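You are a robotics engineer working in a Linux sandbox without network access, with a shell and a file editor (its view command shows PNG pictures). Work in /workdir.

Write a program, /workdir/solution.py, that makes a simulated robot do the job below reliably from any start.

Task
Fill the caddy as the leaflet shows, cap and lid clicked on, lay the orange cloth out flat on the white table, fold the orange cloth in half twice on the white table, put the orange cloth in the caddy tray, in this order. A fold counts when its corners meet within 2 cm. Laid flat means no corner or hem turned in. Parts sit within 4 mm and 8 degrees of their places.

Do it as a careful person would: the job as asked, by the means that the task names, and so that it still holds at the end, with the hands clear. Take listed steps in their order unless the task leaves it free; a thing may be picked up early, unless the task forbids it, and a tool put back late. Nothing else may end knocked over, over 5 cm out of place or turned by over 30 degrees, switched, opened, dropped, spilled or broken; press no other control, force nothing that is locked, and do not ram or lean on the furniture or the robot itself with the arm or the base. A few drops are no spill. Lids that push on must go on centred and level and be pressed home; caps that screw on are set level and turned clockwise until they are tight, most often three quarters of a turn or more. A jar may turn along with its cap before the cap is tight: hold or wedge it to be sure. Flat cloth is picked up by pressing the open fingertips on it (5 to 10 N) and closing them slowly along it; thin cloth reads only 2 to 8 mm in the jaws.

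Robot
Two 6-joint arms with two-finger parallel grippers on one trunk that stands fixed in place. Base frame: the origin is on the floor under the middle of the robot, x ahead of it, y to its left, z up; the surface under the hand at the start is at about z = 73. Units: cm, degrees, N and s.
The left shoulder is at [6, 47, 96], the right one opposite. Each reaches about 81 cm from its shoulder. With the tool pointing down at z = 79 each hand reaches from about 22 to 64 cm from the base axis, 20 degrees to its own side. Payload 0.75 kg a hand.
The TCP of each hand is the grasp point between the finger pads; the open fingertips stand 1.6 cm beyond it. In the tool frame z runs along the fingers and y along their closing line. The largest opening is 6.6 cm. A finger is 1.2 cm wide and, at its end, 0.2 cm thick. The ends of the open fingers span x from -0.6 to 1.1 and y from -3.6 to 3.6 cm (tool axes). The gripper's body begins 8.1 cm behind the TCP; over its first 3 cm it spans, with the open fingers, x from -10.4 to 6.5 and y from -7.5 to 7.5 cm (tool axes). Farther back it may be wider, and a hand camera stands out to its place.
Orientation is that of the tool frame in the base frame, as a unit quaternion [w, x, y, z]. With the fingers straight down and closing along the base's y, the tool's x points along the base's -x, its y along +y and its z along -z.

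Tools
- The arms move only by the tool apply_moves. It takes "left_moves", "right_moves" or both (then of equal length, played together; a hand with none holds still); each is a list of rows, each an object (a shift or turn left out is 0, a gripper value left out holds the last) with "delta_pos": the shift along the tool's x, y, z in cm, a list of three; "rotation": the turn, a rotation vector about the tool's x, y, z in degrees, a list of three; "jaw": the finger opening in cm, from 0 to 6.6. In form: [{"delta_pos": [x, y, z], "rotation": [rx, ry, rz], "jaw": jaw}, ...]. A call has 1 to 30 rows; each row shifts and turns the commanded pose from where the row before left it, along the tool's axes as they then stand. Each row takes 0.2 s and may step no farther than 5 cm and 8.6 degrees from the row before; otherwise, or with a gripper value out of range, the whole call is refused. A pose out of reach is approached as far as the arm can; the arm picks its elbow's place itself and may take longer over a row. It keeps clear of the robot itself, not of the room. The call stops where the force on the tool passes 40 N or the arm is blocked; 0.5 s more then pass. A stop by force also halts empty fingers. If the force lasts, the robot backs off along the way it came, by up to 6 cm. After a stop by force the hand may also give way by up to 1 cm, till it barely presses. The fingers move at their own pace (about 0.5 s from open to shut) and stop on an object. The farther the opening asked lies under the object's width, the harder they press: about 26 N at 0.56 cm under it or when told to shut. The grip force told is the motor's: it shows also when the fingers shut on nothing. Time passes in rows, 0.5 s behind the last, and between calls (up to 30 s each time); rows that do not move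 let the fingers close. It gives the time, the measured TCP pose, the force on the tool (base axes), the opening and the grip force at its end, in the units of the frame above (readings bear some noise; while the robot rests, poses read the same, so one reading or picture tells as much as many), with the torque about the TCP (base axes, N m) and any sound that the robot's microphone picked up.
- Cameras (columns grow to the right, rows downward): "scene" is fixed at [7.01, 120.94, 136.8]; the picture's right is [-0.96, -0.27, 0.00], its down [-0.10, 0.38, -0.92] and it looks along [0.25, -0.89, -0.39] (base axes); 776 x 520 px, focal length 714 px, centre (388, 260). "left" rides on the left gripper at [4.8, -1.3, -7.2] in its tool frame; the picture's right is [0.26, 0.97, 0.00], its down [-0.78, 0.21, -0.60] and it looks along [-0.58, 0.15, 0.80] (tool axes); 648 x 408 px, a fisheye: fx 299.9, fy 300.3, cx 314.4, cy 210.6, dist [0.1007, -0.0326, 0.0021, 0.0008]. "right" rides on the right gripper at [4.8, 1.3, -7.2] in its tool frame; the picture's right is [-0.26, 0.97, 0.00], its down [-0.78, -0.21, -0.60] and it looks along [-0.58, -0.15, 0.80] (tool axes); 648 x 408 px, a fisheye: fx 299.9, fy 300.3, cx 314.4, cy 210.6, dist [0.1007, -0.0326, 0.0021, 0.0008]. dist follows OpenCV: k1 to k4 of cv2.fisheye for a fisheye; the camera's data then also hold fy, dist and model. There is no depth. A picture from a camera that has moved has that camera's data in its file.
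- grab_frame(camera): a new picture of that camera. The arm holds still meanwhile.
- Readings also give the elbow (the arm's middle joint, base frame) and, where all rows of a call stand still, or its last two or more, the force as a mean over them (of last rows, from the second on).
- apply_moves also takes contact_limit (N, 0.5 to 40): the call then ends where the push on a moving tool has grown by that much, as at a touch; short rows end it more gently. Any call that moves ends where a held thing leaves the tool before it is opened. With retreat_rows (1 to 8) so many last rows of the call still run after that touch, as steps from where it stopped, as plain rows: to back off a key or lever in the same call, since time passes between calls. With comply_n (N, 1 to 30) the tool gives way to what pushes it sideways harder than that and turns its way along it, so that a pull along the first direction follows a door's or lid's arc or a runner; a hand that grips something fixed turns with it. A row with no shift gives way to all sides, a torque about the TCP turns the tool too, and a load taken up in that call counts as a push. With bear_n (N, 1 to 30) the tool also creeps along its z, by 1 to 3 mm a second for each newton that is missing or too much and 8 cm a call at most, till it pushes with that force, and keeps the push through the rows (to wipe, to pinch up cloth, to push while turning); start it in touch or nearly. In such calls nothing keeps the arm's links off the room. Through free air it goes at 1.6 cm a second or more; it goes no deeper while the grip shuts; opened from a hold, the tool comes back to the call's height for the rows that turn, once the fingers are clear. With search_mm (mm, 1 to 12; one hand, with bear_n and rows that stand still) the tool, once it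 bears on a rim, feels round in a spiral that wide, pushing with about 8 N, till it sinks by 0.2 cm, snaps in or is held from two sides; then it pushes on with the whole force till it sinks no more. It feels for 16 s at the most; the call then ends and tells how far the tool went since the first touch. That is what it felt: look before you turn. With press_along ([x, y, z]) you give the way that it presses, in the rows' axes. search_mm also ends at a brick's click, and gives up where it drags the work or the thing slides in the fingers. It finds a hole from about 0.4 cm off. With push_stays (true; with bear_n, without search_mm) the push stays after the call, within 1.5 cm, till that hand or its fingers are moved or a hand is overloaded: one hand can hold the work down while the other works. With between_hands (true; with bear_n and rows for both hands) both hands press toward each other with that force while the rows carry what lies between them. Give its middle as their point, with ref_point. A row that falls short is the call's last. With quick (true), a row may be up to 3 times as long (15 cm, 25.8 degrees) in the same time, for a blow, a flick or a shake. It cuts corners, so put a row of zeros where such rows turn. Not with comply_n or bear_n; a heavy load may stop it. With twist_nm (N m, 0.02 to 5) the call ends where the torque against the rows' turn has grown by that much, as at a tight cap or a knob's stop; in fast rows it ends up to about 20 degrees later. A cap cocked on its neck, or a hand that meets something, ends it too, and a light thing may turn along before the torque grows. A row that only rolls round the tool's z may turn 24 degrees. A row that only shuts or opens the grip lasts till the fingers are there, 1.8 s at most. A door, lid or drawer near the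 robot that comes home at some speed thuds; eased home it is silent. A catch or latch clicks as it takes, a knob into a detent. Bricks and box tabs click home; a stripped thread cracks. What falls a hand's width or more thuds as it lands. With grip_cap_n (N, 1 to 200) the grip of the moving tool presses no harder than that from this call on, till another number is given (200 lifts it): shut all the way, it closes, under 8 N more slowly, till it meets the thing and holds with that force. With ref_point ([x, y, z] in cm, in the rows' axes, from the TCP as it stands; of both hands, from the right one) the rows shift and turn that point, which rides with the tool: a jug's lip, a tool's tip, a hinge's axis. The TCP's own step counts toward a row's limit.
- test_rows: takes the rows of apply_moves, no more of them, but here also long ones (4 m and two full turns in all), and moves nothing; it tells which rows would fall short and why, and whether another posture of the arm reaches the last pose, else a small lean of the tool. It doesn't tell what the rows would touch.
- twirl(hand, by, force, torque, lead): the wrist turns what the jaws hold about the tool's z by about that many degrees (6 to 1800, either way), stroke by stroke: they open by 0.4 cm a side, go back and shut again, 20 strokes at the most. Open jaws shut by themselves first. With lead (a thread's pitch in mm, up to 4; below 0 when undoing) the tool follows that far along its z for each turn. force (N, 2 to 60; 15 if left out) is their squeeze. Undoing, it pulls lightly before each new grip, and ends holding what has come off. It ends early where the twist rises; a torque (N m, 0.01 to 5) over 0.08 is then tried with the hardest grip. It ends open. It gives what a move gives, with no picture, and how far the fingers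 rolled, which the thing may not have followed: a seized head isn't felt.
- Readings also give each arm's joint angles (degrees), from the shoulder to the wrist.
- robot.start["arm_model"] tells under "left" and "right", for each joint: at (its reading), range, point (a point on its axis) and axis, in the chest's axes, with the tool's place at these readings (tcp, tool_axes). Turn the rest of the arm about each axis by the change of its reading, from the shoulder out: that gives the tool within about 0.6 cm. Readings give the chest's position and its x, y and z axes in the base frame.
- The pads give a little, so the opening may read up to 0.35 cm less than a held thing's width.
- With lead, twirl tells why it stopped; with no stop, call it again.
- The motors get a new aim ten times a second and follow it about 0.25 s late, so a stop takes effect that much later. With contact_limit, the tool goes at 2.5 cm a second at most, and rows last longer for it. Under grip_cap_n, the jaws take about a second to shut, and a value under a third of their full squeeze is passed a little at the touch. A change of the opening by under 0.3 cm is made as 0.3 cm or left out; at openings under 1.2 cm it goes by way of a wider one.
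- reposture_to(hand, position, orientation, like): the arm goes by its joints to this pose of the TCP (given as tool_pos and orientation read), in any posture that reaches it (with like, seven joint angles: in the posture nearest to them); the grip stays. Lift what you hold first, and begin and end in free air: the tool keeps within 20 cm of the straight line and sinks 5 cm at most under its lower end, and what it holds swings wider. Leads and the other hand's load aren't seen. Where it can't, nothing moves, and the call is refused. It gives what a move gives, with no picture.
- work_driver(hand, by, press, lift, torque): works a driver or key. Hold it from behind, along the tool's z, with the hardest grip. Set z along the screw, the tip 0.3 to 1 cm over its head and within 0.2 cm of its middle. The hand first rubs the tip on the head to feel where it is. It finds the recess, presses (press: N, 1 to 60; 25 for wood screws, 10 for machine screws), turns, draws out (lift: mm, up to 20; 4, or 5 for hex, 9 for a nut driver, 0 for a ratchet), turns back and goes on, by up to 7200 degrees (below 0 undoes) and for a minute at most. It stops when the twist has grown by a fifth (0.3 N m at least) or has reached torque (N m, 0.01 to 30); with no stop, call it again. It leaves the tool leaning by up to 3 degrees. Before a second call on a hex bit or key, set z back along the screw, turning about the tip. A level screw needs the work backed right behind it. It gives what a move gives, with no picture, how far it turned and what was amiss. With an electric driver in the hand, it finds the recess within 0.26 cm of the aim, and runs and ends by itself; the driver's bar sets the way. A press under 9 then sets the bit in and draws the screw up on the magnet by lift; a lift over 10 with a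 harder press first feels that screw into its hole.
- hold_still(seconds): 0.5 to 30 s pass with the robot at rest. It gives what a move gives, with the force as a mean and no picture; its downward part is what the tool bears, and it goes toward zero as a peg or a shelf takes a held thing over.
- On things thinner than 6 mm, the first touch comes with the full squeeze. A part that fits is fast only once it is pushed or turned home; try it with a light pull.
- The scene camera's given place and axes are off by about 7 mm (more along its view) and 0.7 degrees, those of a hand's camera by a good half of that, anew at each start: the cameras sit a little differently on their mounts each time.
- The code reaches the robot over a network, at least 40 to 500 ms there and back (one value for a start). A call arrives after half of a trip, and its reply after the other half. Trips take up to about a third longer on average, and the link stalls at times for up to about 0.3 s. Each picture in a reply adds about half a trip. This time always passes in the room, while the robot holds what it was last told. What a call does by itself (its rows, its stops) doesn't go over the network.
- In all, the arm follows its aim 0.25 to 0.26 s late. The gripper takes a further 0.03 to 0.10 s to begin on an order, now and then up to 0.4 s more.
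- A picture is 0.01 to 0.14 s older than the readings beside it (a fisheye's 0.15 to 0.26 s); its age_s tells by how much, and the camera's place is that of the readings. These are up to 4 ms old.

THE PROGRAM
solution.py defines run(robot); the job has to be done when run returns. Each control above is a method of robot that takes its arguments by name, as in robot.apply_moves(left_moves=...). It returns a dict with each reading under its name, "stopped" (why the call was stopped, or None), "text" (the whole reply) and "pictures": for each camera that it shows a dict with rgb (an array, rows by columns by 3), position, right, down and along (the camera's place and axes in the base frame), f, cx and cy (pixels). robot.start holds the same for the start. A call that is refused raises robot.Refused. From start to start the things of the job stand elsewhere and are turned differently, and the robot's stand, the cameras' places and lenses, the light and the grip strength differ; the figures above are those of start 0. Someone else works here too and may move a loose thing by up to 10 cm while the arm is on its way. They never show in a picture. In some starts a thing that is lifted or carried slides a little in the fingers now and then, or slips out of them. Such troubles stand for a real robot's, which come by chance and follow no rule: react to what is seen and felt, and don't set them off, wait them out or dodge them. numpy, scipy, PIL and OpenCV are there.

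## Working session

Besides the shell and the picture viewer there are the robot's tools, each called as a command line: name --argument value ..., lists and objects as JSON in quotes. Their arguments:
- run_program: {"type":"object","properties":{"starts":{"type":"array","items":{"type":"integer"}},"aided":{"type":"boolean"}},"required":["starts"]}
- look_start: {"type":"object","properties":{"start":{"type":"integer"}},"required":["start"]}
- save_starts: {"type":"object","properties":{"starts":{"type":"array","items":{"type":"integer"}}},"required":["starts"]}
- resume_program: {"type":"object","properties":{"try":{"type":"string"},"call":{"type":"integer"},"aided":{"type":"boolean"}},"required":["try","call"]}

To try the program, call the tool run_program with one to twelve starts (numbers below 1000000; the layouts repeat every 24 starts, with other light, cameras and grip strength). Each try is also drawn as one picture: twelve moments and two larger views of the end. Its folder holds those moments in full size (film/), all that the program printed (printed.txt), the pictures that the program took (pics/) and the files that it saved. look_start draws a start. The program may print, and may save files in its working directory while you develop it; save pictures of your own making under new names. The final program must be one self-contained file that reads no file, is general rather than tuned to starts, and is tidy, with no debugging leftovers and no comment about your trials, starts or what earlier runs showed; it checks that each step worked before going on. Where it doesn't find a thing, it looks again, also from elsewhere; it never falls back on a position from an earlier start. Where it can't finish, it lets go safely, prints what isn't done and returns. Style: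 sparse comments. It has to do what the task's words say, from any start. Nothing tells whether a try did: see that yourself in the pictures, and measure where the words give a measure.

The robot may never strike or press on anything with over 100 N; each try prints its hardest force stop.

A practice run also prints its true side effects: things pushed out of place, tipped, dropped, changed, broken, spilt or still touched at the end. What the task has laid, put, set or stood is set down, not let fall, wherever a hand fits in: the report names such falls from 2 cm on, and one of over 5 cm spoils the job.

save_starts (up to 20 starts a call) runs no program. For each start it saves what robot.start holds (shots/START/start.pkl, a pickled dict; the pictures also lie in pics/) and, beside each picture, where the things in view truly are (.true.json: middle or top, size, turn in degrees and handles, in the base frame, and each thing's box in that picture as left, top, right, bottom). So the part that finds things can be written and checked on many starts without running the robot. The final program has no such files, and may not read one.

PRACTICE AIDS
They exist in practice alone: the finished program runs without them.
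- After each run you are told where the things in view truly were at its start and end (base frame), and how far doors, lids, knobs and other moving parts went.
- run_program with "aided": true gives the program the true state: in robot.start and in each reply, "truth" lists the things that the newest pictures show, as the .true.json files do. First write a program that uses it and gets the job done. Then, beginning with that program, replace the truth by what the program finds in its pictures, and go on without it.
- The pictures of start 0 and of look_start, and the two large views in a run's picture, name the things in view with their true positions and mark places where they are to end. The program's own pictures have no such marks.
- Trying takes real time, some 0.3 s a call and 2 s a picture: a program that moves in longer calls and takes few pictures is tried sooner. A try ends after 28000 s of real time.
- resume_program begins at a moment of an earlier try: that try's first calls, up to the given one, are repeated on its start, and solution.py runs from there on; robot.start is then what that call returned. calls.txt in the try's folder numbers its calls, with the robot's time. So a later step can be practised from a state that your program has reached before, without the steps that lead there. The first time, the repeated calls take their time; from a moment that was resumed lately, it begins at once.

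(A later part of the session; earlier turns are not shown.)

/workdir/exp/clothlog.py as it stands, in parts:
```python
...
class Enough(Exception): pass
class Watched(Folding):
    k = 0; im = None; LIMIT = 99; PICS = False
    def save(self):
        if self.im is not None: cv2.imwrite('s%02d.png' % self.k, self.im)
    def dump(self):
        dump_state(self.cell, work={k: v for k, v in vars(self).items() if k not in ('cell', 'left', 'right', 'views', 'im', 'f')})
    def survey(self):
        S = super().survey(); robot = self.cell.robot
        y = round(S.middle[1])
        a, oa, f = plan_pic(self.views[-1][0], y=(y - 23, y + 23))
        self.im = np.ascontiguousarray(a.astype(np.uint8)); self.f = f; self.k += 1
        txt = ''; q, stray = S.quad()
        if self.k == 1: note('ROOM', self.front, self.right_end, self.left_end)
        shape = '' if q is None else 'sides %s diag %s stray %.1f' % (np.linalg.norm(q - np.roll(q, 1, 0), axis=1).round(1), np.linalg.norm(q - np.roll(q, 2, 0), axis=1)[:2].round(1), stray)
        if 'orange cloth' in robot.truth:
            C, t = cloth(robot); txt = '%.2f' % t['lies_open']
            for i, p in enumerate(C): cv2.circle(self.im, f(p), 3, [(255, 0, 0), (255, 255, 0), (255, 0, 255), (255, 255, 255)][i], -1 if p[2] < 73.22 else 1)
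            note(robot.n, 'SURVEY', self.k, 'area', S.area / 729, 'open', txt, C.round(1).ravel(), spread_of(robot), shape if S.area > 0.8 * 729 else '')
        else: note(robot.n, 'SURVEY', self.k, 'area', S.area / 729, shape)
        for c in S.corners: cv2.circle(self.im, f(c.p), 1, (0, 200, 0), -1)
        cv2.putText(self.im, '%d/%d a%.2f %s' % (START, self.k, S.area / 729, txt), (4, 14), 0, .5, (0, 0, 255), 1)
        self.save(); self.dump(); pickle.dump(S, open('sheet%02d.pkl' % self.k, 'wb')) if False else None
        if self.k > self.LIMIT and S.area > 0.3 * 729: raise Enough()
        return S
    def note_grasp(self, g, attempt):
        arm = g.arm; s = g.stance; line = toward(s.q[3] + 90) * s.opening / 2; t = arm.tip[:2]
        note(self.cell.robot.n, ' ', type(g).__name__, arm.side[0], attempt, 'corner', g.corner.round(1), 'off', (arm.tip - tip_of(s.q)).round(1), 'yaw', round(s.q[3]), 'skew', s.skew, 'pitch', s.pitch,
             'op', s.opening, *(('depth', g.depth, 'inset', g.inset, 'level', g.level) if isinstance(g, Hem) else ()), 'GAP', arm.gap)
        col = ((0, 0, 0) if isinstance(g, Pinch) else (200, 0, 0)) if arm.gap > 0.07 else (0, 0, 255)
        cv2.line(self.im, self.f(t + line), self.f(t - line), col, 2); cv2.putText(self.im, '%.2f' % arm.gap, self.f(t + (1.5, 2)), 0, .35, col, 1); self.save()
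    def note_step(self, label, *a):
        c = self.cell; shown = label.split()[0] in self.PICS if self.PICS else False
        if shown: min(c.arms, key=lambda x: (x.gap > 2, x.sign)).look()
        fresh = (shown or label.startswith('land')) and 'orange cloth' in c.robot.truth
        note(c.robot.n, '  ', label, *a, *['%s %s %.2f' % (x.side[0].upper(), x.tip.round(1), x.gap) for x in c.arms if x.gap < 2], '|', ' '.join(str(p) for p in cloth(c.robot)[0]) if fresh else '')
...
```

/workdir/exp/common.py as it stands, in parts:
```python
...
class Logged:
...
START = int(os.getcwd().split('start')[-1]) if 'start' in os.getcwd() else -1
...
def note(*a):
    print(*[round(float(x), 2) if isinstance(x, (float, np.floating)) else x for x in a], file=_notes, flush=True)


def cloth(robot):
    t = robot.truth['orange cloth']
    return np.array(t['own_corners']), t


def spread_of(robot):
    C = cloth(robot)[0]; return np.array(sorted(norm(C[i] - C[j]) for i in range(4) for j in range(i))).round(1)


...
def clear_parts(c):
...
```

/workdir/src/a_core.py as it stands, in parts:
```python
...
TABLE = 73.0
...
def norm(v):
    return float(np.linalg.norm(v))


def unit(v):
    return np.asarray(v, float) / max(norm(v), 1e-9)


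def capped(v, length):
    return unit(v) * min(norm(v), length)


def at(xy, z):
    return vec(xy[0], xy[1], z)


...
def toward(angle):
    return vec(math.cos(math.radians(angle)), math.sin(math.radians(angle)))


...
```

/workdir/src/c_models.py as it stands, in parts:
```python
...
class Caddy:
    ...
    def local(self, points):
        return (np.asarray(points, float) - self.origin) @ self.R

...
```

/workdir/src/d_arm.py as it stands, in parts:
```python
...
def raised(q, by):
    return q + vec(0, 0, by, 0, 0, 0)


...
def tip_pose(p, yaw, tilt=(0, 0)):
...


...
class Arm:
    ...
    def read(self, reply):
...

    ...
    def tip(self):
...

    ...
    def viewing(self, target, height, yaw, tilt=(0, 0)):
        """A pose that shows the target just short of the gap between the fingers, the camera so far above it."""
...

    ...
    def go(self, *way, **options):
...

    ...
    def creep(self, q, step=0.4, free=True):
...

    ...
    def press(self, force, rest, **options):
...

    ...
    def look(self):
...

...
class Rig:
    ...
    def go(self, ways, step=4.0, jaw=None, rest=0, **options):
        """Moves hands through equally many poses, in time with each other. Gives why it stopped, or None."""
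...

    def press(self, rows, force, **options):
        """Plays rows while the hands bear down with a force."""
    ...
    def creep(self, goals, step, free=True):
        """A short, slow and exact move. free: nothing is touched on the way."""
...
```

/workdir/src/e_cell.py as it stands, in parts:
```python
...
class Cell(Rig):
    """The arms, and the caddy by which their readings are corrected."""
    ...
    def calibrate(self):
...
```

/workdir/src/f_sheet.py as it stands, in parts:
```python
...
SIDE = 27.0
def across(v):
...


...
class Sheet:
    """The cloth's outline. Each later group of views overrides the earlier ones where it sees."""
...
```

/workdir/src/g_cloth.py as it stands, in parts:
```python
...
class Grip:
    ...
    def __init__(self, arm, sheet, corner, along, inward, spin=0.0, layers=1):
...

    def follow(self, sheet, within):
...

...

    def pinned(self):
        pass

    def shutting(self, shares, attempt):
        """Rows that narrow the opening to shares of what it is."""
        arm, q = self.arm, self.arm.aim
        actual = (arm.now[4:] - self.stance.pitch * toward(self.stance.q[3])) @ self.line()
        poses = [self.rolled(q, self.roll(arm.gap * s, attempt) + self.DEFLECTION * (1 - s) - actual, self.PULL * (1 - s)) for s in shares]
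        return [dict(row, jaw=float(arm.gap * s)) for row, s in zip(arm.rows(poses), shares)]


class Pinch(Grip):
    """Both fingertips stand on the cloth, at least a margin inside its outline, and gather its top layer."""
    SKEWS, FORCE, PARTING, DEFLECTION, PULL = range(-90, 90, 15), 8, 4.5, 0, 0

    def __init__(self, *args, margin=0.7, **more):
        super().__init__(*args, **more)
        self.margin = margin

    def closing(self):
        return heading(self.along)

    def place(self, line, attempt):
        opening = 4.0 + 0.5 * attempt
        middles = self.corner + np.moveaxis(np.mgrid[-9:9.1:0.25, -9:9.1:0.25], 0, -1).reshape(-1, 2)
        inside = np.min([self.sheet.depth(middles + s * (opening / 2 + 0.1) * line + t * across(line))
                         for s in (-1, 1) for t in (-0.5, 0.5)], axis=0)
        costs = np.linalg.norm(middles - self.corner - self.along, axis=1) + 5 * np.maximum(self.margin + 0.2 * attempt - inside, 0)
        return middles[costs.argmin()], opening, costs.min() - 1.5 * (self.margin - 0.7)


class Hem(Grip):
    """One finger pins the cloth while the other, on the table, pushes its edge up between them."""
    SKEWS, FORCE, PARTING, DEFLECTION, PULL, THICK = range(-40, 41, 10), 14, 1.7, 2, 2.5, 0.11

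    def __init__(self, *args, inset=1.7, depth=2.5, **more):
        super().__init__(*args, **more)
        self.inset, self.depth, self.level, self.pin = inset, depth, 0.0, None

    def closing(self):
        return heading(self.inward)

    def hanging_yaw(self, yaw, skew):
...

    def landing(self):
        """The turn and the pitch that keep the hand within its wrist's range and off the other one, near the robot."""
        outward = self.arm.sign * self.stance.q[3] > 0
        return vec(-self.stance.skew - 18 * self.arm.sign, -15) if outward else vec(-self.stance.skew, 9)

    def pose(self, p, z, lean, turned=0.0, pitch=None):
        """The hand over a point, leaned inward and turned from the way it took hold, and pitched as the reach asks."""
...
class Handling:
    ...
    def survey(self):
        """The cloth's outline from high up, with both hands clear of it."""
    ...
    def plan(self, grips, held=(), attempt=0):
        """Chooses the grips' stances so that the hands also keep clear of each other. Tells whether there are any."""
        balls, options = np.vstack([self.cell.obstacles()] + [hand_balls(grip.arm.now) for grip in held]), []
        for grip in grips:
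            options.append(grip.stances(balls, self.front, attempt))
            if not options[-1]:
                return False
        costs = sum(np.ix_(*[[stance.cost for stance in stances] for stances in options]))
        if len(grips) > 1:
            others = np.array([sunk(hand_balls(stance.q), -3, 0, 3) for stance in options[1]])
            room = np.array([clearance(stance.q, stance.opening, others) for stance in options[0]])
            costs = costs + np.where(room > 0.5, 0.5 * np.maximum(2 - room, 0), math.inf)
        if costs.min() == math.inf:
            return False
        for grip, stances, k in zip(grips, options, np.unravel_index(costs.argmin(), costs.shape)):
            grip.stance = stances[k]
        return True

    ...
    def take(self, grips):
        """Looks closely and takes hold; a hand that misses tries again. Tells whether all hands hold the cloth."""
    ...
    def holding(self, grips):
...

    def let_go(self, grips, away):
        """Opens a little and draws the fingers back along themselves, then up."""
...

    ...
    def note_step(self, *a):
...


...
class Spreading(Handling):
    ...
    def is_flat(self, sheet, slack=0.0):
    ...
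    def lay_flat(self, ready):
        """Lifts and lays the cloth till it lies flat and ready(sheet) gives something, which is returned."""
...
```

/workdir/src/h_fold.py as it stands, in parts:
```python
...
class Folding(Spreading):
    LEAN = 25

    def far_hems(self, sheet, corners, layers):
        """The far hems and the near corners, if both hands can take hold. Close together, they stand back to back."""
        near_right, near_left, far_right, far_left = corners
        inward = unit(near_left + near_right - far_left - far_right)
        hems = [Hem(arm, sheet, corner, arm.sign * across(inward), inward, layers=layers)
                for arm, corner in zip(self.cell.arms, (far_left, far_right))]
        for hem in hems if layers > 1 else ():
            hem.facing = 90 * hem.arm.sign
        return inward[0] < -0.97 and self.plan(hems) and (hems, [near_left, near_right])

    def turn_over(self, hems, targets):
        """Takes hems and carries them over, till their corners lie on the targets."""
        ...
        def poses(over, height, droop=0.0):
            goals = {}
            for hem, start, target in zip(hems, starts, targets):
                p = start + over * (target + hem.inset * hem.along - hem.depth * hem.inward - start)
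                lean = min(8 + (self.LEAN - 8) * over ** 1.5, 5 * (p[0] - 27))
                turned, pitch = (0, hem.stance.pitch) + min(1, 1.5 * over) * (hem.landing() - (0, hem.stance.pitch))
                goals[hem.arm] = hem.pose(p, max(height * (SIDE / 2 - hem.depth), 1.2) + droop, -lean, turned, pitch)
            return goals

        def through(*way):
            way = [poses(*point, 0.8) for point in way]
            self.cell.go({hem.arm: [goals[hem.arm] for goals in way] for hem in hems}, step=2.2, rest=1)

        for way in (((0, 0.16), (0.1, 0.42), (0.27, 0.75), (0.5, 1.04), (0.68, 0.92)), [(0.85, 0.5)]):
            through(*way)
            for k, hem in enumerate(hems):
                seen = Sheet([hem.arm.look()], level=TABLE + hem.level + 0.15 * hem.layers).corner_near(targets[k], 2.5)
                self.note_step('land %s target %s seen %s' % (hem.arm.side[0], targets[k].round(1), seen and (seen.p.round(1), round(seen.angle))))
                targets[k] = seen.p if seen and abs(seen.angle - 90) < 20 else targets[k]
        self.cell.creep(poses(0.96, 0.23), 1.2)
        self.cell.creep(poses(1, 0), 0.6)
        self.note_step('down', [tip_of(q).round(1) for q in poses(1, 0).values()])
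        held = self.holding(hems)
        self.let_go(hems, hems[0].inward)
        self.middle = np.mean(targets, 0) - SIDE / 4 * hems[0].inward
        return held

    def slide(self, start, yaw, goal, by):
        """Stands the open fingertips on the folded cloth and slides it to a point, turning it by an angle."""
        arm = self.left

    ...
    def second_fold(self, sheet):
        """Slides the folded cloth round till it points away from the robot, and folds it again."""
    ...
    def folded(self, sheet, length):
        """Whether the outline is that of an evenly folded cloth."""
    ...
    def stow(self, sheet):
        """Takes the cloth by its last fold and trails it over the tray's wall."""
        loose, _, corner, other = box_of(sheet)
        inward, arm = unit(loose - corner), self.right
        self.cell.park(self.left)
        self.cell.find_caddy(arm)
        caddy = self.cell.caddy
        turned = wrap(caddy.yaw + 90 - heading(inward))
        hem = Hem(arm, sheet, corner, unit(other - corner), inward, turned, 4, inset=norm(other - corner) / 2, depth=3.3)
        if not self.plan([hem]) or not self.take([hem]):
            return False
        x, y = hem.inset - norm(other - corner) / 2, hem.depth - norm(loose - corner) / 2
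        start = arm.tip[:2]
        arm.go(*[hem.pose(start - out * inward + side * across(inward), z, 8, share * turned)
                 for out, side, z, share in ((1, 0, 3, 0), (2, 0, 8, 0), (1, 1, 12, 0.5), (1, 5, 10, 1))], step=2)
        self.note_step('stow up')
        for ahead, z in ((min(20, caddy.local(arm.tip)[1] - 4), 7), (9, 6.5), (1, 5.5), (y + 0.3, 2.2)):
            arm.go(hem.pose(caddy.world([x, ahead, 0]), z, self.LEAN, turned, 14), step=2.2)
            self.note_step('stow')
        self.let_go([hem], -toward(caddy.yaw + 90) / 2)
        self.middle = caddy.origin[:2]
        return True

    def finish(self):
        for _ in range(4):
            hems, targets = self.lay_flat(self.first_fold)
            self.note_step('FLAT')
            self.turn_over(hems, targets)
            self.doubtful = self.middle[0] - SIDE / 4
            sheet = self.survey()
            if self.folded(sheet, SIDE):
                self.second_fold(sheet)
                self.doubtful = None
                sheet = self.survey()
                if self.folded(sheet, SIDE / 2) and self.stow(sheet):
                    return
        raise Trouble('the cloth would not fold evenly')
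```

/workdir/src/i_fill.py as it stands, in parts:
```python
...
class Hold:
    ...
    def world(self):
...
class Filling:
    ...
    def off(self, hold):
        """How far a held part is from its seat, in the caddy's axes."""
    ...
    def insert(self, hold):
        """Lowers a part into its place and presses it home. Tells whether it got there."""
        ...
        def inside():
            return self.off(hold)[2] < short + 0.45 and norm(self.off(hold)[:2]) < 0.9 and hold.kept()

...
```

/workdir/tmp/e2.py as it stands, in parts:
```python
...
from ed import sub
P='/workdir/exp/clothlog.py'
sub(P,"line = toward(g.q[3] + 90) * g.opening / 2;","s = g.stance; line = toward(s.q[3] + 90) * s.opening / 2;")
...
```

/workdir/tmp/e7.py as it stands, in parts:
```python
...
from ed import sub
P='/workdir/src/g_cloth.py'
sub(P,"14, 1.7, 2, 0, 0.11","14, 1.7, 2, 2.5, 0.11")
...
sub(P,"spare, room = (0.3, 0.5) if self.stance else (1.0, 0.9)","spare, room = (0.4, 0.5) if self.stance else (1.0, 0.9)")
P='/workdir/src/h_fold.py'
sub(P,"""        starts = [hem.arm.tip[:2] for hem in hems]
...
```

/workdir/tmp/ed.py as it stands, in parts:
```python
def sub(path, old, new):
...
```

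View /workdir/tmp/m.png

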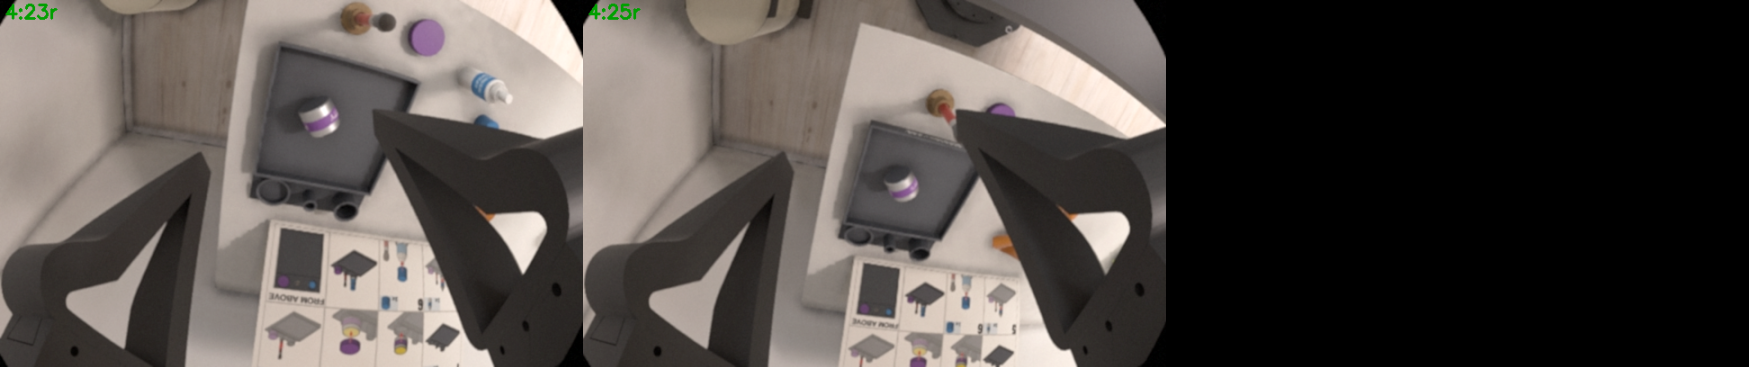

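```bash
cd /workdir && cp -r src src_bak12 && python - <<'E'
import sys; sys.path.insert(0,'tmp')
from ed import sub
g='src/g_cloth.py'
sub(g,'''    def pinned(self):
        pass

''','''    def pull(self):
        return 0.0

    def pinned(self):
        return None

''')
sub(g,"self.PULL * (1 - s)) for s in shares]","self.pull() * (1 - s)) for s in shares]")
sub(g,"SKEWS, FORCE, PARTING, DEFLECTION, PULL = range(-90, 90, 15), 8, 4.5, 0, 0","SKEWS, FORCE, PARTING, DEFLECTION = range(-90, 90, 15), 8, 4.5, 0")
sub(g,'''    SKEWS, FORCE, PARTING, DEFLECTION, PULL, THICK = range(-40, 41, 10), 14, 1.7, 2, 2.5, 0.11
''','''    SKEWS, FORCE, PARTING, DEFLECTION, THICK, MARGIN = range(-40, 41, 10), 14, 1.7, 2, 0.11, 1.0
    PULL1 = 1
''')
sub(g,'''    def __init__(self, *args, inset=1.7, depth=2.5, **more):
        super().__init__(*args, **more)
        self.inset, self.depth, self.level, self.pin = inset, depth, 0.0, None
''','''    def __init__(self, *args, inset=1.7, depth=2.3, **more):
        super().__init__(*args, **more)
        self.wanted, self.inset, self.depth, self.level, self.pin = (inset, depth), inset, depth, 0.0, None
''')
a=open(g).read(); i=a.index("    def place(self, line, attempt):\n        pins ="); j=a.index("    def landing(self):")
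a=a[:i]+'''    def pull(self):
        """How far the hand moves inward as it shuts. More than keeps the inner finger still takes the lower layers too."""
        return self.stance.opening / 2 + 0.8 if self.layers > 1 else self.PULL1 * self.stance.opening / 2

    def to_edge(self, pin, line):
        steps = np.arange(0, 6, 0.05)
        inside = np.max([self.sheet.depth(pin - steps[:, None] * line + t * across(line)) for t in (-0.6, 0, 0.6)], 0)
        return steps[np.argmax(np.r_[inside[:-1] < 0, True])]

    def place(self, line, attempt):
        inset, depth = self.wanted
        pins = self.corner + depth * self.inward + np.arange(inset, inset + 5, 0.2)[:, None] * self.along
        k = int(np.argmax(self.sheet.depth(pins) > 1.0))
        opening = self.to_edge(pins[k], line) + self.MARGIN
        return pins[k] - opening / 2 * line, opening, 2 + 0.2 * k if 2.4 < opening < 6.3 else math.inf

    def pinned(self):
        """Notes which point of the cloth the inner finger stands on. Gives the shift that the hand needs, if any."""
        arm, line, opening = self.arm, self.line(), self.stance.opening
        self.level = arm.tip[2] - TABLE - 0.1 * self.layers
        self.follow(Sheet(*self.sheet.groups, [arm.look()], level=arm.tip[2]), 1.5)
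        self.pin = arm.tip[:2] + opening / 2 * line
        self.depth, self.inset = (self.pin - self.corner) @ self.inward, (self.pin - self.corner) @ self.along
        margin, aside = opening - self.to_edge(self.pin, line), max(self.wanted[0] - self.inset, 0)
        self.margin_note = margin
        if abs(margin - self.MARGIN) > 0.75 or aside > 0.7:
            return capped((margin - self.MARGIN) * line + aside * self.along, 1.5)

'''+a[j:]
open(g,'w').write(a)
sub(g,'''        for grip in grips:
            grip.arm.press(grip.FORCE + attempt, rest=4)
        for grip in grips:
            grip.pinned()
''','''        for grip in grips:
            for tries_left in (2, 1, 0):
                grip.arm.press(grip.FORCE + attempt, rest=4)
                shift = grip.pinned()
                if shift is None or not tries_left:
                    break
                self.note_step('repin', shift, grip.margin_note)
                q = tip_pose(grip.arm.tip + at(shift, 0), grip.stance.q[3], grip.stance.q[4:])
                grip.arm.creep(raised(grip.arm.now, 1.2), 0.7, False)
                grip.arm.creep(raised(q, 1.2), 0.7, False)
                grip.arm.creep(raised(q, 0.2), 0.5, False)
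''')
h='src/h_fold.py'
sub(h,"    LEAN = 25\n","    LEAN, PEEL, BEYOND = 25, 1.04, 0.4\n")
sub(h,"corner, arm.sign * across(inward), inward, layers=layers)","corner, arm.sign * across(inward), inward, layers=layers, inset=1.2 + 0.5 * layers)")
sub(h,"hem.inset * hem.along - hem.depth * hem.inward - start)","hem.inset * hem.along + (self.BEYOND - hem.depth) * hem.inward - start)")
sub(h,"(0.27, 0.75), (0.5, 1.04), (0.68, 0.92))","(0.27, 0.75), (0.5, self.PEEL), (0.68, 0.92 * self.PEEL / 1.04))")
sub(h,'''        self.let_go(hems, hems[0].inward)
''','''        self.let_go(hems, hems[0].inward)
        self.cell.go({hem.arm: [hem.pose(target - hem.inward + 1.5 * hem.along, 7, 0, *hem.landing())]
                      for hem, target in zip(hems, targets)}, jaw=6.6, rest=1)
        for hem in hems:
            hem.arm.look()
            self.note_step('landed')
''')
a=open(h).read(); i=a.index("        hem = Hem(arm, sheet, corner, unit(other"); j=a.index("    def finish(self):")
a=a[:i]+'''        hem = Hem(arm, sheet, corner, unit(other - corner), inward, turned, 4, inset=norm(other - corner) / 2, depth=3.0)
        if not self.plan([hem]) or not self.take([hem]):
            return False
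        x, start = hem.inset - norm(other - corner) / 2, arm.tip[:2]
        arm.go(*[hem.pose(start - out * inward + side * across(inward), z, 8, share * turned)
                 for out, side, z, share in ((1, 0, 3, 0), (2, 0, 8, 0), (1, 1, 12, 0.5), (1, 5, 10, 1))], step=2)
        self.note_step('stow up')
        for ahead, z in ((min(20, caddy.local(arm.tip)[1] - 4), 7), (9, 6.5), (1, 5.5), (-3.5, 3.5)):
            if not self.holding([hem]):
                self.middle = arm.tip[:2] + (0, 5)
                return False
            arm.go(hem.pose(caddy.world([x, ahead, 0]), z, self.LEAN, turned, 14), step=2.2)
            self.note_step('trail')
        arm.creep(hem.pose(caddy.world([x, -5, 0]), 2, self.LEAN, turned, 14), 0.8)
        self.note_step('stow down', caddy.local(arm.tip))
        self.let_go([hem], -toward(caddy.yaw + 90) / 2)
        self.middle = caddy.origin[:2]
        return True

'''+a[j:]
open(h,'w').write(a)
f='src/i_fill.py'
sub(f,"return self.off(hold)[2] < short + 0.45 and","return self.off(hold)[2] < short + 0.45 + 0.17 * min(attempt, 2) and")
sub('exp/clothlog.py',"'level', g.level) if","'level', g.level, 'margin', g.margin_note) if")
sub('exp/clothlog.py',"(shown or label.startswith('land'))","(shown or label.startswith('land') or label.startswith('trail'))")
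sub('exp/clothlog.py',"        if self.k > self.LIMIT and S.area > 0.3 * 729: raise Enough()","        if (self.k > self.LIMIT or time.time() - robot.t0 > self.CAP) and not getattr(self, 'folding', 0) and not self.is_flat(S): raise Enough()")
sub('exp/clothlog.py',"LIMIT = 99;","LIMIT = 99; CAP = 1e9;")
E
cat > exp/j1.py <<'E'


def cloth_job(robot, c, cap):
    w = Watched(c); w.PICS = ('hang', 'down', 'stow'); w.CAP = cap
    while True:
        w.folding = 0
        hems, targets = w.lay_flat(w.first_fold)
        note('FLAT', round(time.time() - robot.t0)); w.folding = 1
        w.turn_over(hems, targets)
        w.doubtful = w.middle[0] - SIDE / 4
        sheet = w.survey(); note('FOLD1', spread_of(robot)[:2])
        if w.folded(sheet, SIDE):
            ok = w.second_fold(sheet)
            w.doubtful = None
            sheet = w.survey(); note('FOLD2', ok, spread_of(robot))
            if w.folded(sheet, SIDE / 2) and time.time() - robot.t0 > 0.5 * cap and w.stow(sheet):
                c.right.go(c.right.viewing(c.caddy.origin, 30, 0), jaw=6.6, rest=1); c.right.look()
                return note('END', c.caddy.local(cloth(robot)[0]).ravel(), spread_of(robot))


def run(robot):
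    robot = Logged(robot)
    import traceback
    try:
        c = Cell(robot)
        c.calibrate()
        sh, x = c.fit_note
        note('caddy', c.caddy.origin[:2], c.caddy.yaw, sh, x[3:15].round(1), np.abs(x[15:]).max())
        clear_parts(c)
        c.fixtures.append((*robot.truth['dust brush']['centre'][:2], 80, 5))
        Hem.PULL1, Folding.PEEL = VARIANT[START]
        note('VARIANT', VARIANT[START])
        cloth_job(robot, c, 1800)
    except Exception:
        note(traceback.format_exc()[-400:])

VARIANT = {s: (k % 2, (1.04, 1.15)[k // 2 % 2]) for k, s in enumerate([0, 2, 3, 4, 5, 7, 8, 9, 16, 17, 21, 36])}
E
./mk.sh src/[a-i]_*.py && python tmp/mock.py 4 v 2>&1 | cut -c1-330; grep -n "def clear_parts" -A16 exp/common.py | head -3; grep -l clear_parts exp/*.py; sed -n 1,40p exp/c5.py
```

```text
1994 solution.py
tray 45.3 -20 y 9.5
   tri ['Pl y-46 s0 p0', 'Pr y58 s-75 p36'] [array([49., 36.]), array([30., 18.])] 46
   square ['Hl y-89 s0 p0', 'Hr y90 s0 p12'] [array([27., 23.]), array([27., -4.])] 0
   side tuck ['Hl y-209 s-30 p-16', 'Hr y0 s0 p16'] [array([54.,  1.]), array([27.,  1.])] 90
   side tuck r ['Pl y-90 s0 p0', 'Pr y-90 s0 p-32'] [array([54., 19.]), array([27., 19.])] 90
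   flat True True
    slide [38.8  2.5] 0 -90
    True True
    True True ['Hl y-89 s0 p0', 'Hr y80 s-10 p24', 'Hl y89 s0 p-12', 'Hr y-120 s-30 p-16', 'Hr y90 s0 p8']
    {'': [6.1, 9.0, 1.2, 9.0], 'survey': [1.0, 4.9, 16.0, 2.9], 'tri': [1.2, 2.4, 36.0, 2.3], 'square': [1.5, 1.3, 15.0, 1.9], 'side tuck': [1.0, 1.4, 38.5, 0.4], 'side tuck r': [0.5, 2.9, 36.0, 5.9], 'fold1': [1.2, 0.6, 25.3, 2.6], 'slide': [3.7, 6.1, 12.0, 9.0], 'fold2': [0.8, 0.6, 27.2, 0.9], 'stow': [1.0, 1.6, 28.7, 9.0]} 88
tray 45.3 -25 y 4.5
   tri ['Pl y-46 s0 p0', 'Pr y-76 s-30 p-32'] [array([49., 31.]), array([30., 13.])] 46
   square ['Hl y-89 s0 p0', 'Hr y90 s0 p12'] [array([27., 18.]), array([27., -9.])] 0
   side tuck ['Pl y-90 s0 p0', 'Pr y-90 s0 p-32'] [array([54., 18.]), array([27., 18.])] 90
   side tuck r ['Pl y-90 s0 p0', 'Pr y-90 s0 p-16'] [array([54., 14.]), array([27., 14.])] 90
   flat True True
    slide [38.8  0. ] 0 -90
    True True
    True True ['Hl y-89 s0 p0', 'Hr y90 s0 p16', 'Hl y89 s0 p-20', 'Hr y-100 s-10 p-16', 'Hr y90 s0 p0']
    {'': [6.1, 9.0, 1.2, 9.0], 'survey': [0.5, 5.0, 16.0, 3.0], 'tri': [0.7, 1.8, 36.0, 4.1], 'square': [1.1, 1.5, 13.4, 2.2], 'side tuck': [0.6, 3.2, 32.0, 5.7], 'side tuck r': [0.5, 3.3, 20.0, 4.8], 'fold1': [1.4, 0.5, 22.8, 2.8], 'slide': [4.9, 6.1, 12.0, 9.0], 'fold2': [0.8, 0.8, 26.9, 2.6], 'stow': [1.0, 1.3, 28.7, 9.0]} 89
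tray 45.3 -40 y 1.0
   tri ['Pl y46 s0 p0', 'Pr y46 s0 p0'] [array([30.,  1.]), array([ 49., -17.])] -46
   square ['Hl y-89 s0 p0', 'Hr y90 s0 p12'] [array([27., 15.]), array([ 27., -12.])] 0
   side tuck ['Pl y-90 s0 p0', 'Pr y-90 s0 p-20'] [array([54., 15.]), array([27., 15.])] 90
   side tuck r ['Pl y-90 s0 p4', 'Pr y-90 s0 p-8'] [array([54., 10.]), array([27., 10.])] 90
   flat True True
    slide [38.8  0. ] 0 -90
    True True
    True True ['Hl y-89 s0 p0', 'Hr y90 s0 p12', 'Hl y89 s0 p-20', 'Hr y-90 s0 p-20', 'Hr y90 s0 p0']
    {'': [6.1, 9.0, 1.2, 9.0], 'survey': [0.8, 5.0, 17.9, 2.8], 'tri': [1.2, 3.5, 17.0, 3.1], 'square': [2.5, 1.4, 13.4, 1.8], 'side tuck': [1.2, 3.5, 20.0, 4.6], 'side tuck r': [1.0, 3.5, 8.0, 4.3], 'fold1': [1.3, 0.5, 22.8, 2.0], 'slide': [4.9, 6.1, 12.0, 9.0], 'fold2': [0.8, 0.8, 26.8, 2.5], 'stow': [1.0, 1.4, 28.7, 9.0]} 886
tray 50.3 -25 y 4.5
   tri ['Pl y-46 s0 p0', 'Pr y-91 s-45 p-32'] [array([54., 31.]), array([35., 13.])] 46
   square ['Hl y-89 s0 p0', 'Hr y90 s0 p12'] [array([32., 18.]), array([32., -9.])] 0
   side tuck ['Pl y-89 s0 p0', 'Pr y-104 s-15 p-36'] [array([59., 18.]), array([32., 18.])] 90
   side tuck r ['Hl y-180 s0 p-8', 'Hr y29 s30 p32'] [array([59., 14.]), array([32., 14.])] 90
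   flat True True
    slide [41.  0.] 0 -90
    True True
    True True ['Hl y-89 s0 p12', 'Hr y50 s-40 p20', 'Hl y100 s10 p-24', 'Hr y-99 s-10 p-24', 'Hr y90 s0 p4']
    {'': [6.1, 9.0, 1.2, 9.0], 'survey': [0.8, 5.6, 16.0, 3.1], 'tri': [0.9, 0.6, 36.0, 5.3], 'square': [0.9, 4.3, 15.0, 2.2], 'side tuck': [0.8, 3.1, 36.0, 6.2], 'side tuck r': [1.1, 1.5, 32.5, 1.2], 'fold1': [1.1, 1.3, 26.5, 2.3], 'slide': [3.5, 9.0, 12.6, 9.0], 'fold2': [0.8, 1.1, 26.9, 2.0], 'stow': [0.7, 1.3, 28.7, 9.0]} 89
tray 50.3 -30 y 1.0
   tri ['Pl y-46 s0 p0', 'Pr y-76 s-30 p-24'] [array([54., 26.]), array([35.,  8.])] 46
   square ['Hl y-89 s0 p0', 'Hr y90 s0 p12'] [array([32., 15.]), array([ 32., -12.])] 0
   side tuck ['Hl y-180 s0 p-8', 'Hr y39 s40 p28'] [array([59., 15.]), array([32., 15.])] 90
   side tuck r ['Hl y-180 s0 p-16', 'Hr y19 s20 p32'] [array([59., 10.]), array([32., 10.])] 90
   flat True True
    slide [41.  0.] 0 -90
    True True
    True True ['Hl y-89 s0 p24', 'Hr y80 s-10 p24', 'Hl y100 s10 p-24', 'Hr y-99 s-10 p-24', 'Hr y90 s0 p4']
    {'': [6.1, 9.0, 1.2, 9.0], 'survey': [0.7, 7.1, 16.0, 2.9], 'tri': [0.9, 2.2, 28.0, 4.0], 'square': [0.5, 4.8, 13.4, 2.1], 'side tuck': [1.0, 2.7, 32.0, 2.3], 'side tuck r': [1.1, 1.4, 32.5, 1.3], 'fold1': [1.2, 1.4, 26.1, 2.7], 'slide': [3.5, 9.0, 12.7, 9.0], 'fold2': [0.8, 1.2, 26.7, 2.0], 'stow': [0.7, 1.3, 28.7, 9.0]} 87
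63:def clear_parts(c):
64-    o = c.caddy.origin; last = None
65-    for n in ['screen spray', 'putty tin', 'spray cap', 'putty lid']:
exp/c3.py
exp/c4.py
exp/c5.py
exp/common.py
exp/g1.py
exp/j1.py

def run(robot):
    robot = Logged(robot)
    c = Cell(robot)
    calibrate(c); aided_room(c); clear_parts(c)
    w = Watched(c)
    w.FOLD_LEAN = (20, 0, 28)[START % 3]
    w.WIPE = START % 2 == 1
    rng = np.random.default_rng(START)
    def settings(plan, attempt):
        w.used = (float(rng.choice([3.2, 4.8])) if plan.opening == w.OPENING else plan.opening, int(rng.choice([6, 10])), float(rng.choice([0.32, 0.6])))
        return w.used
    w.settings = settings
    n = [0]; flat = w.is_flat
    def is_flat(sheet):
        return flat(sheet) or (w.k >= 5 and sheet.area > 0.8 * 729 and sheet.quad()[0] is not None)
    w.is_flat = is_flat
    survey = w.survey
    def limited():
        S = survey()
        if w.k > 5 and not w.is_flat(S): raise Trouble('enough')
        return S
    w.survey = limited
    try:
        sheet = w.lay_flat()
    except Trouble as e:
        note(e); return
    w.survey = survey
    note('FLAT')
    w.first_fold(sheet)
    arm = w.second_fold(w.survey())
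    w.stow(w.survey(), arm); w.right.go(w.right.viewing(c.caddy.origin, 30, 20), jaw=6.6, rest=1); w.right.look(); note('END', cloth(robot)[0].ravel(), c.caddy.origin)
```

```bash
cd /workdir && ls && ls src exp && wc -l src/*.py exp/j1.py exp/clothlog.py exp/common.py && cat exp/j1.py && cat exp/clothlog.py && cat exp/common.py
```

```text
exp
mk.sh
old
pics
runs
shots
solution.py
src
src_bak10
src_bak12
start0
tmp
exp:
c1.py
c2.py
c3.py
c4.py
c5.py
clothlog.py
common.py
e1.py
e2.py
e3.py
f1.py
f2.py
f3.py
f4.py
f5.py
f6.py
f7.py
f8.py
g1.py
h1.py
h2.py
j1.py
p1.py
p2.py
scoop.py

src:
a_core.py
b_view.py
c_models.py
d_arm.py
e_cell.py
f_sheet.py
g_cloth.py
h_fold.py
i_fill.py
    80 src/a_core.py
   135 src/b_view.py
   355 src/c_models.py
   296 src/d_arm.py
   150 src/e_cell.py
   111 src/f_sheet.py
   396 src/g_cloth.py
   154 src/h_fold.py
   317 src/i_fill.py
    37 exp/j1.py
    48 exp/clothlog.py
    74 exp/common.py
  2153 total


def cloth_job(robot, c, cap):
    w = Watched(c); w.PICS = ('hang', 'down', 'stow'); w.CAP = cap
    while True:
        w.folding = 0
        hems, targets = w.lay_flat(w.first_fold)
        note('FLAT', round(time.time() - robot.t0)); w.folding = 1
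        w.turn_over(hems, targets)
        w.doubtful = w.middle[0] - SIDE / 4
        sheet = w.survey(); note('FOLD1', spread_of(robot)[:2])
        if w.folded(sheet, SIDE):
            ok = w.second_fold(sheet)
            w.doubtful = None
            sheet = w.survey(); note('FOLD2', ok, spread_of(robot))
            if w.folded(sheet, SIDE / 2) and time.time() - robot.t0 > 0.5 * cap and w.stow(sheet):
                c.right.go(c.right.viewing(c.caddy.origin, 30, 0), jaw=6.6, rest=1); c.right.look()
                return note('END', c.caddy.local(cloth(robot)[0]).ravel(), spread_of(robot))


def run(robot):
    robot = Logged(robot)
    import traceback
    try:
        c = Cell(robot)
        c.calibrate()
        sh, x = c.fit_note
        note('caddy', c.caddy.origin[:2], c.caddy.yaw, sh, x[3:15].round(1), np.abs(x[15:]).max())
        clear_parts(c)
        c.fixtures.append((*robot.truth['dust brush']['centre'][:2], 80, 5))
        Hem.PULL1, Folding.PEEL = VARIANT[START]
        note('VARIANT', VARIANT[START])
        cloth_job(robot, c, 1800)
    except Exception:
        note(traceback.format_exc()[-400:])

VARIANT = {s: (k % 2, (1.04, 1.15)[k // 2 % 2]) for k, s in enumerate([0, 2, 3, 4, 5, 7, 8, 9, 16, 17, 21, 36])}

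def plan_pic(v, x=(20, 66), y=(-32, 36), cell=0.16):
    g = np.stack(np.meshgrid(np.arange(x[1], x[0], -cell), np.arange(y[1], y[0], -cell), indexing='ij'), -1)
    px = v.pixels(np.dstack([g, np.full(g.shape[:2], 73.2)]))
    im = sample(v.rgb / v.white * 215, px); ok = v.sees(px)
    return np.clip(im, 0, 255)[:, :, ::-1], ok, lambda p: tuple(int(round(a)) for a in ((y[1] - p[1]) / cell, (x[1] - p[0]) / cell))


class Enough(Exception): pass


class Watched(Folding):
    k = 0; im = None; LIMIT = 99; CAP = 1e9; PICS = False
    def save(self):
        if self.im is not None: cv2.imwrite('s%02d.png' % self.k, self.im)
    def dump(self):
        dump_state(self.cell, work={k: v for k, v in vars(self).items() if k not in ('cell', 'left', 'right', 'views', 'im', 'f')})
    def survey(self):
        S = super().survey(); robot = self.cell.robot
        y = round(S.middle[1])
        a, oa, f = plan_pic(self.views[-1][0], y=(y - 23, y + 23))
        self.im = np.ascontiguousarray(a.astype(np.uint8)); self.f = f; self.k += 1
        txt = ''; q, stray = S.quad()
        if self.k == 1: note('ROOM', self.front, self.right_end, self.left_end)
        shape = '' if q is None else 'sides %s diag %s stray %.1f' % (np.linalg.norm(q - np.roll(q, 1, 0), axis=1).round(1), np.linalg.norm(q - np.roll(q, 2, 0), axis=1)[:2].round(1), stray)
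        if 'orange cloth' in robot.truth:
            C, t = cloth(robot); txt = '%.2f' % t['lies_open']
            for i, p in enumerate(C): cv2.circle(self.im, f(p), 3, [(255, 0, 0), (255, 255, 0), (255, 0, 255), (255, 255, 255)][i], -1 if p[2] < 73.22 else 1)
            note(robot.n, 'SURVEY', self.k, 'area', S.area / 729, 'open', txt, C.round(1).ravel(), spread_of(robot), shape if S.area > 0.8 * 729 else '')
        else: note(robot.n, 'SURVEY', self.k, 'area', S.area / 729, shape)
        for c in S.corners: cv2.circle(self.im, f(c.p), 1, (0, 200, 0), -1)
        cv2.putText(self.im, '%d/%d a%.2f %s' % (START, self.k, S.area / 729, txt), (4, 14), 0, .5, (0, 0, 255), 1)
        self.save(); self.dump(); pickle.dump(S, open('sheet%02d.pkl' % self.k, 'wb')) if False else None
        if (self.k > self.LIMIT or time.time() - robot.t0 > self.CAP) and not getattr(self, 'folding', 0) and not self.is_flat(S): raise Enough()
        return S
    def note_grasp(self, g, attempt):
        arm = g.arm; s = g.stance; line = toward(s.q[3] + 90) * s.opening / 2; t = arm.tip[:2]
        note(self.cell.robot.n, ' ', type(g).__name__, arm.side[0], attempt, 'corner', g.corner.round(1), 'off', (arm.tip - tip_of(s.q)).round(1), 'yaw', round(s.q[3]), 'skew', s.skew, 'pitch', s.pitch,
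             'op', s.opening, *(('depth', g.depth, 'inset', g.inset, 'level', g.level, 'margin', g.margin_note) if isinstance(g, Hem) else ()), 'GAP', arm.gap)
        col = ((0, 0, 0) if isinstance(g, Pinch) else (200, 0, 0)) if arm.gap > 0.07 else (0, 0, 255)
        cv2.line(self.im, self.f(t + line), self.f(t - line), col, 2); cv2.putText(self.im, '%.2f' % arm.gap, self.f(t + (1.5, 2)), 0, .35, col, 1); self.save()
    def note_step(self, label, *a):
        c = self.cell; shown = label.split()[0] in self.PICS if self.PICS else False
        if shown: min(c.arms, key=lambda x: (x.gap > 2, x.sign)).look()
        fresh = (shown or label.startswith('land') or label.startswith('trail')) and 'orange cloth' in c.robot.truth
        note(c.robot.n, '  ', label, *a, *['%s %s %.2f' % (x.side[0].upper(), x.tip.round(1), x.gap) for x in c.arms if x.gap < 2], '|', ' '.join(str(p) for p in cloth(c.robot)[0]) if fresh else '')
    def shake_out(self, sheet):
        note('  SHAKE'); return super().shake_out(sheet)

import pickle, time, os


class Logged:
    def __init__(self, robot):
        self._r = robot; self.start = robot.start; self.Refused = robot.Refused
        self._f = open('log.pkl', 'wb'); self.n = 0; self.t0 = time.time(); self.last = robot.start; self.truth = {}
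        self._dump('start', {}, robot.start)
    def _dump(self, name, kw, r):
        r = dict(r)
        for t in r.get('truth') or []: self.truth[t['name']] = t
        if r.get('pictures'):
            r['pictures'] = {c: dict(p, rgb=None) for c, p in r['pictures'].items()}
        pickle.dump((self.n, name, kw, r, time.time() - self.t0), self._f); self._f.flush()
    def __getattr__(self, name):
        fn = getattr(self._r, name)
        def call(**kw):
            r = fn(**kw); self.n += 1; self.last = r
            self._dump(name, kw, r)
            if r.get('stopped') or 'out of reach' in r['text']: note(self.n, 'STOP', (r.get('stopped') or '')[:90] or [l for l in r['text'].split(chr(10)) if 'out of reach' in l][0][:120])
            return r
        return call

np.set_printoptions(precision=2, suppress=True, linewidth=170)
START = int(os.getcwd().split('start')[-1]) if 'start' in os.getcwd() else -1
_notes = open('notes.txt', 'w')
def note(*a):
    print(*[round(float(x), 2) if isinstance(x, (float, np.floating)) else x for x in a], file=_notes, flush=True)


def cloth(robot):
    t = robot.truth['orange cloth']
    return np.array(t['own_corners']), t


def spread_of(robot):
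    C = cloth(robot)[0]; return np.array(sorted(norm(C[i] - C[j]) for i in range(4) for j in range(i))).round(1)


def dump_state(c, **more):
    st = dict(arms={a.side: {k: v for k, v in vars(a).items() if k not in ('rig', 'mount')} for a in c.arms},
              mounts={a.side: vars(a.mount) for a in c.arms}, caddy=vars(c.caddy), truth=c.robot.truth, n=c.robot.n,
              parts=[(p.base, p.placed, p.foot, p.hidden) for p in c.parts],
              cell={k: v for k, v in vars(c).items() if k not in ('robot', 'left', 'right', 'arms', 'caddy', 'parts', 'views')}, **more)
    pickle.dump(st, open('state%03d.pkl' % c.robot.n, 'wb'))


def restore(robot, path):
    st = pickle.load(open(path, 'rb'))
    c = object.__new__(Cell); c.robot = robot; vars(c).update(st['cell']); c.views = []
    for side in ('left', 'right'):
        a = object.__new__(Arm); vars(a).update(st['arms'][side]); a.rig = c
        a.mount = object.__new__(Mount); vars(a.mount).update(st['mounts'][side])
        setattr(c, side, a)
    c.arms = (c.left, c.right); c.caddy = Caddy(); vars(c.caddy).update(st['caddy']); c.parts = make_parts()
    for p, s in zip(c.parts, st['parts']): p.base, p.placed, p.foot, p.hidden = s
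    for k, t in st['truth'].items(): robot.truth.setdefault(k, t)
    robot.n = st['n']
    return c, st


def clear_parts(c):
    o = c.caddy.origin; last = None
    for n in ['screen spray', 'putty tin', 'spray cap', 'putty lid']:
        t = c.robot.truth.get(n)
        if t is None or t['centre'][1] < o[1] + 9.5: continue
        p = vec(*t['centre']); z = 77 if n == 'screen spray' else 73.2
        arm = c.right if p[1] < 0 else c.left
        if last not in (None, arm): c.park(last)
        last = arm
        q = arm.tip_at(at(p, z)); arm.go(raised(q, 14), raised(q, 3), q, jaw=6.6, step=4.8); arm.jaw(0, rest=1)
        g = arm.tip_at(vec(o[0] - 24.5, p[1], z + 14), None)
        arm.go(raised(q, 12), g, step=4.8); arm.jaw(6.6)
```

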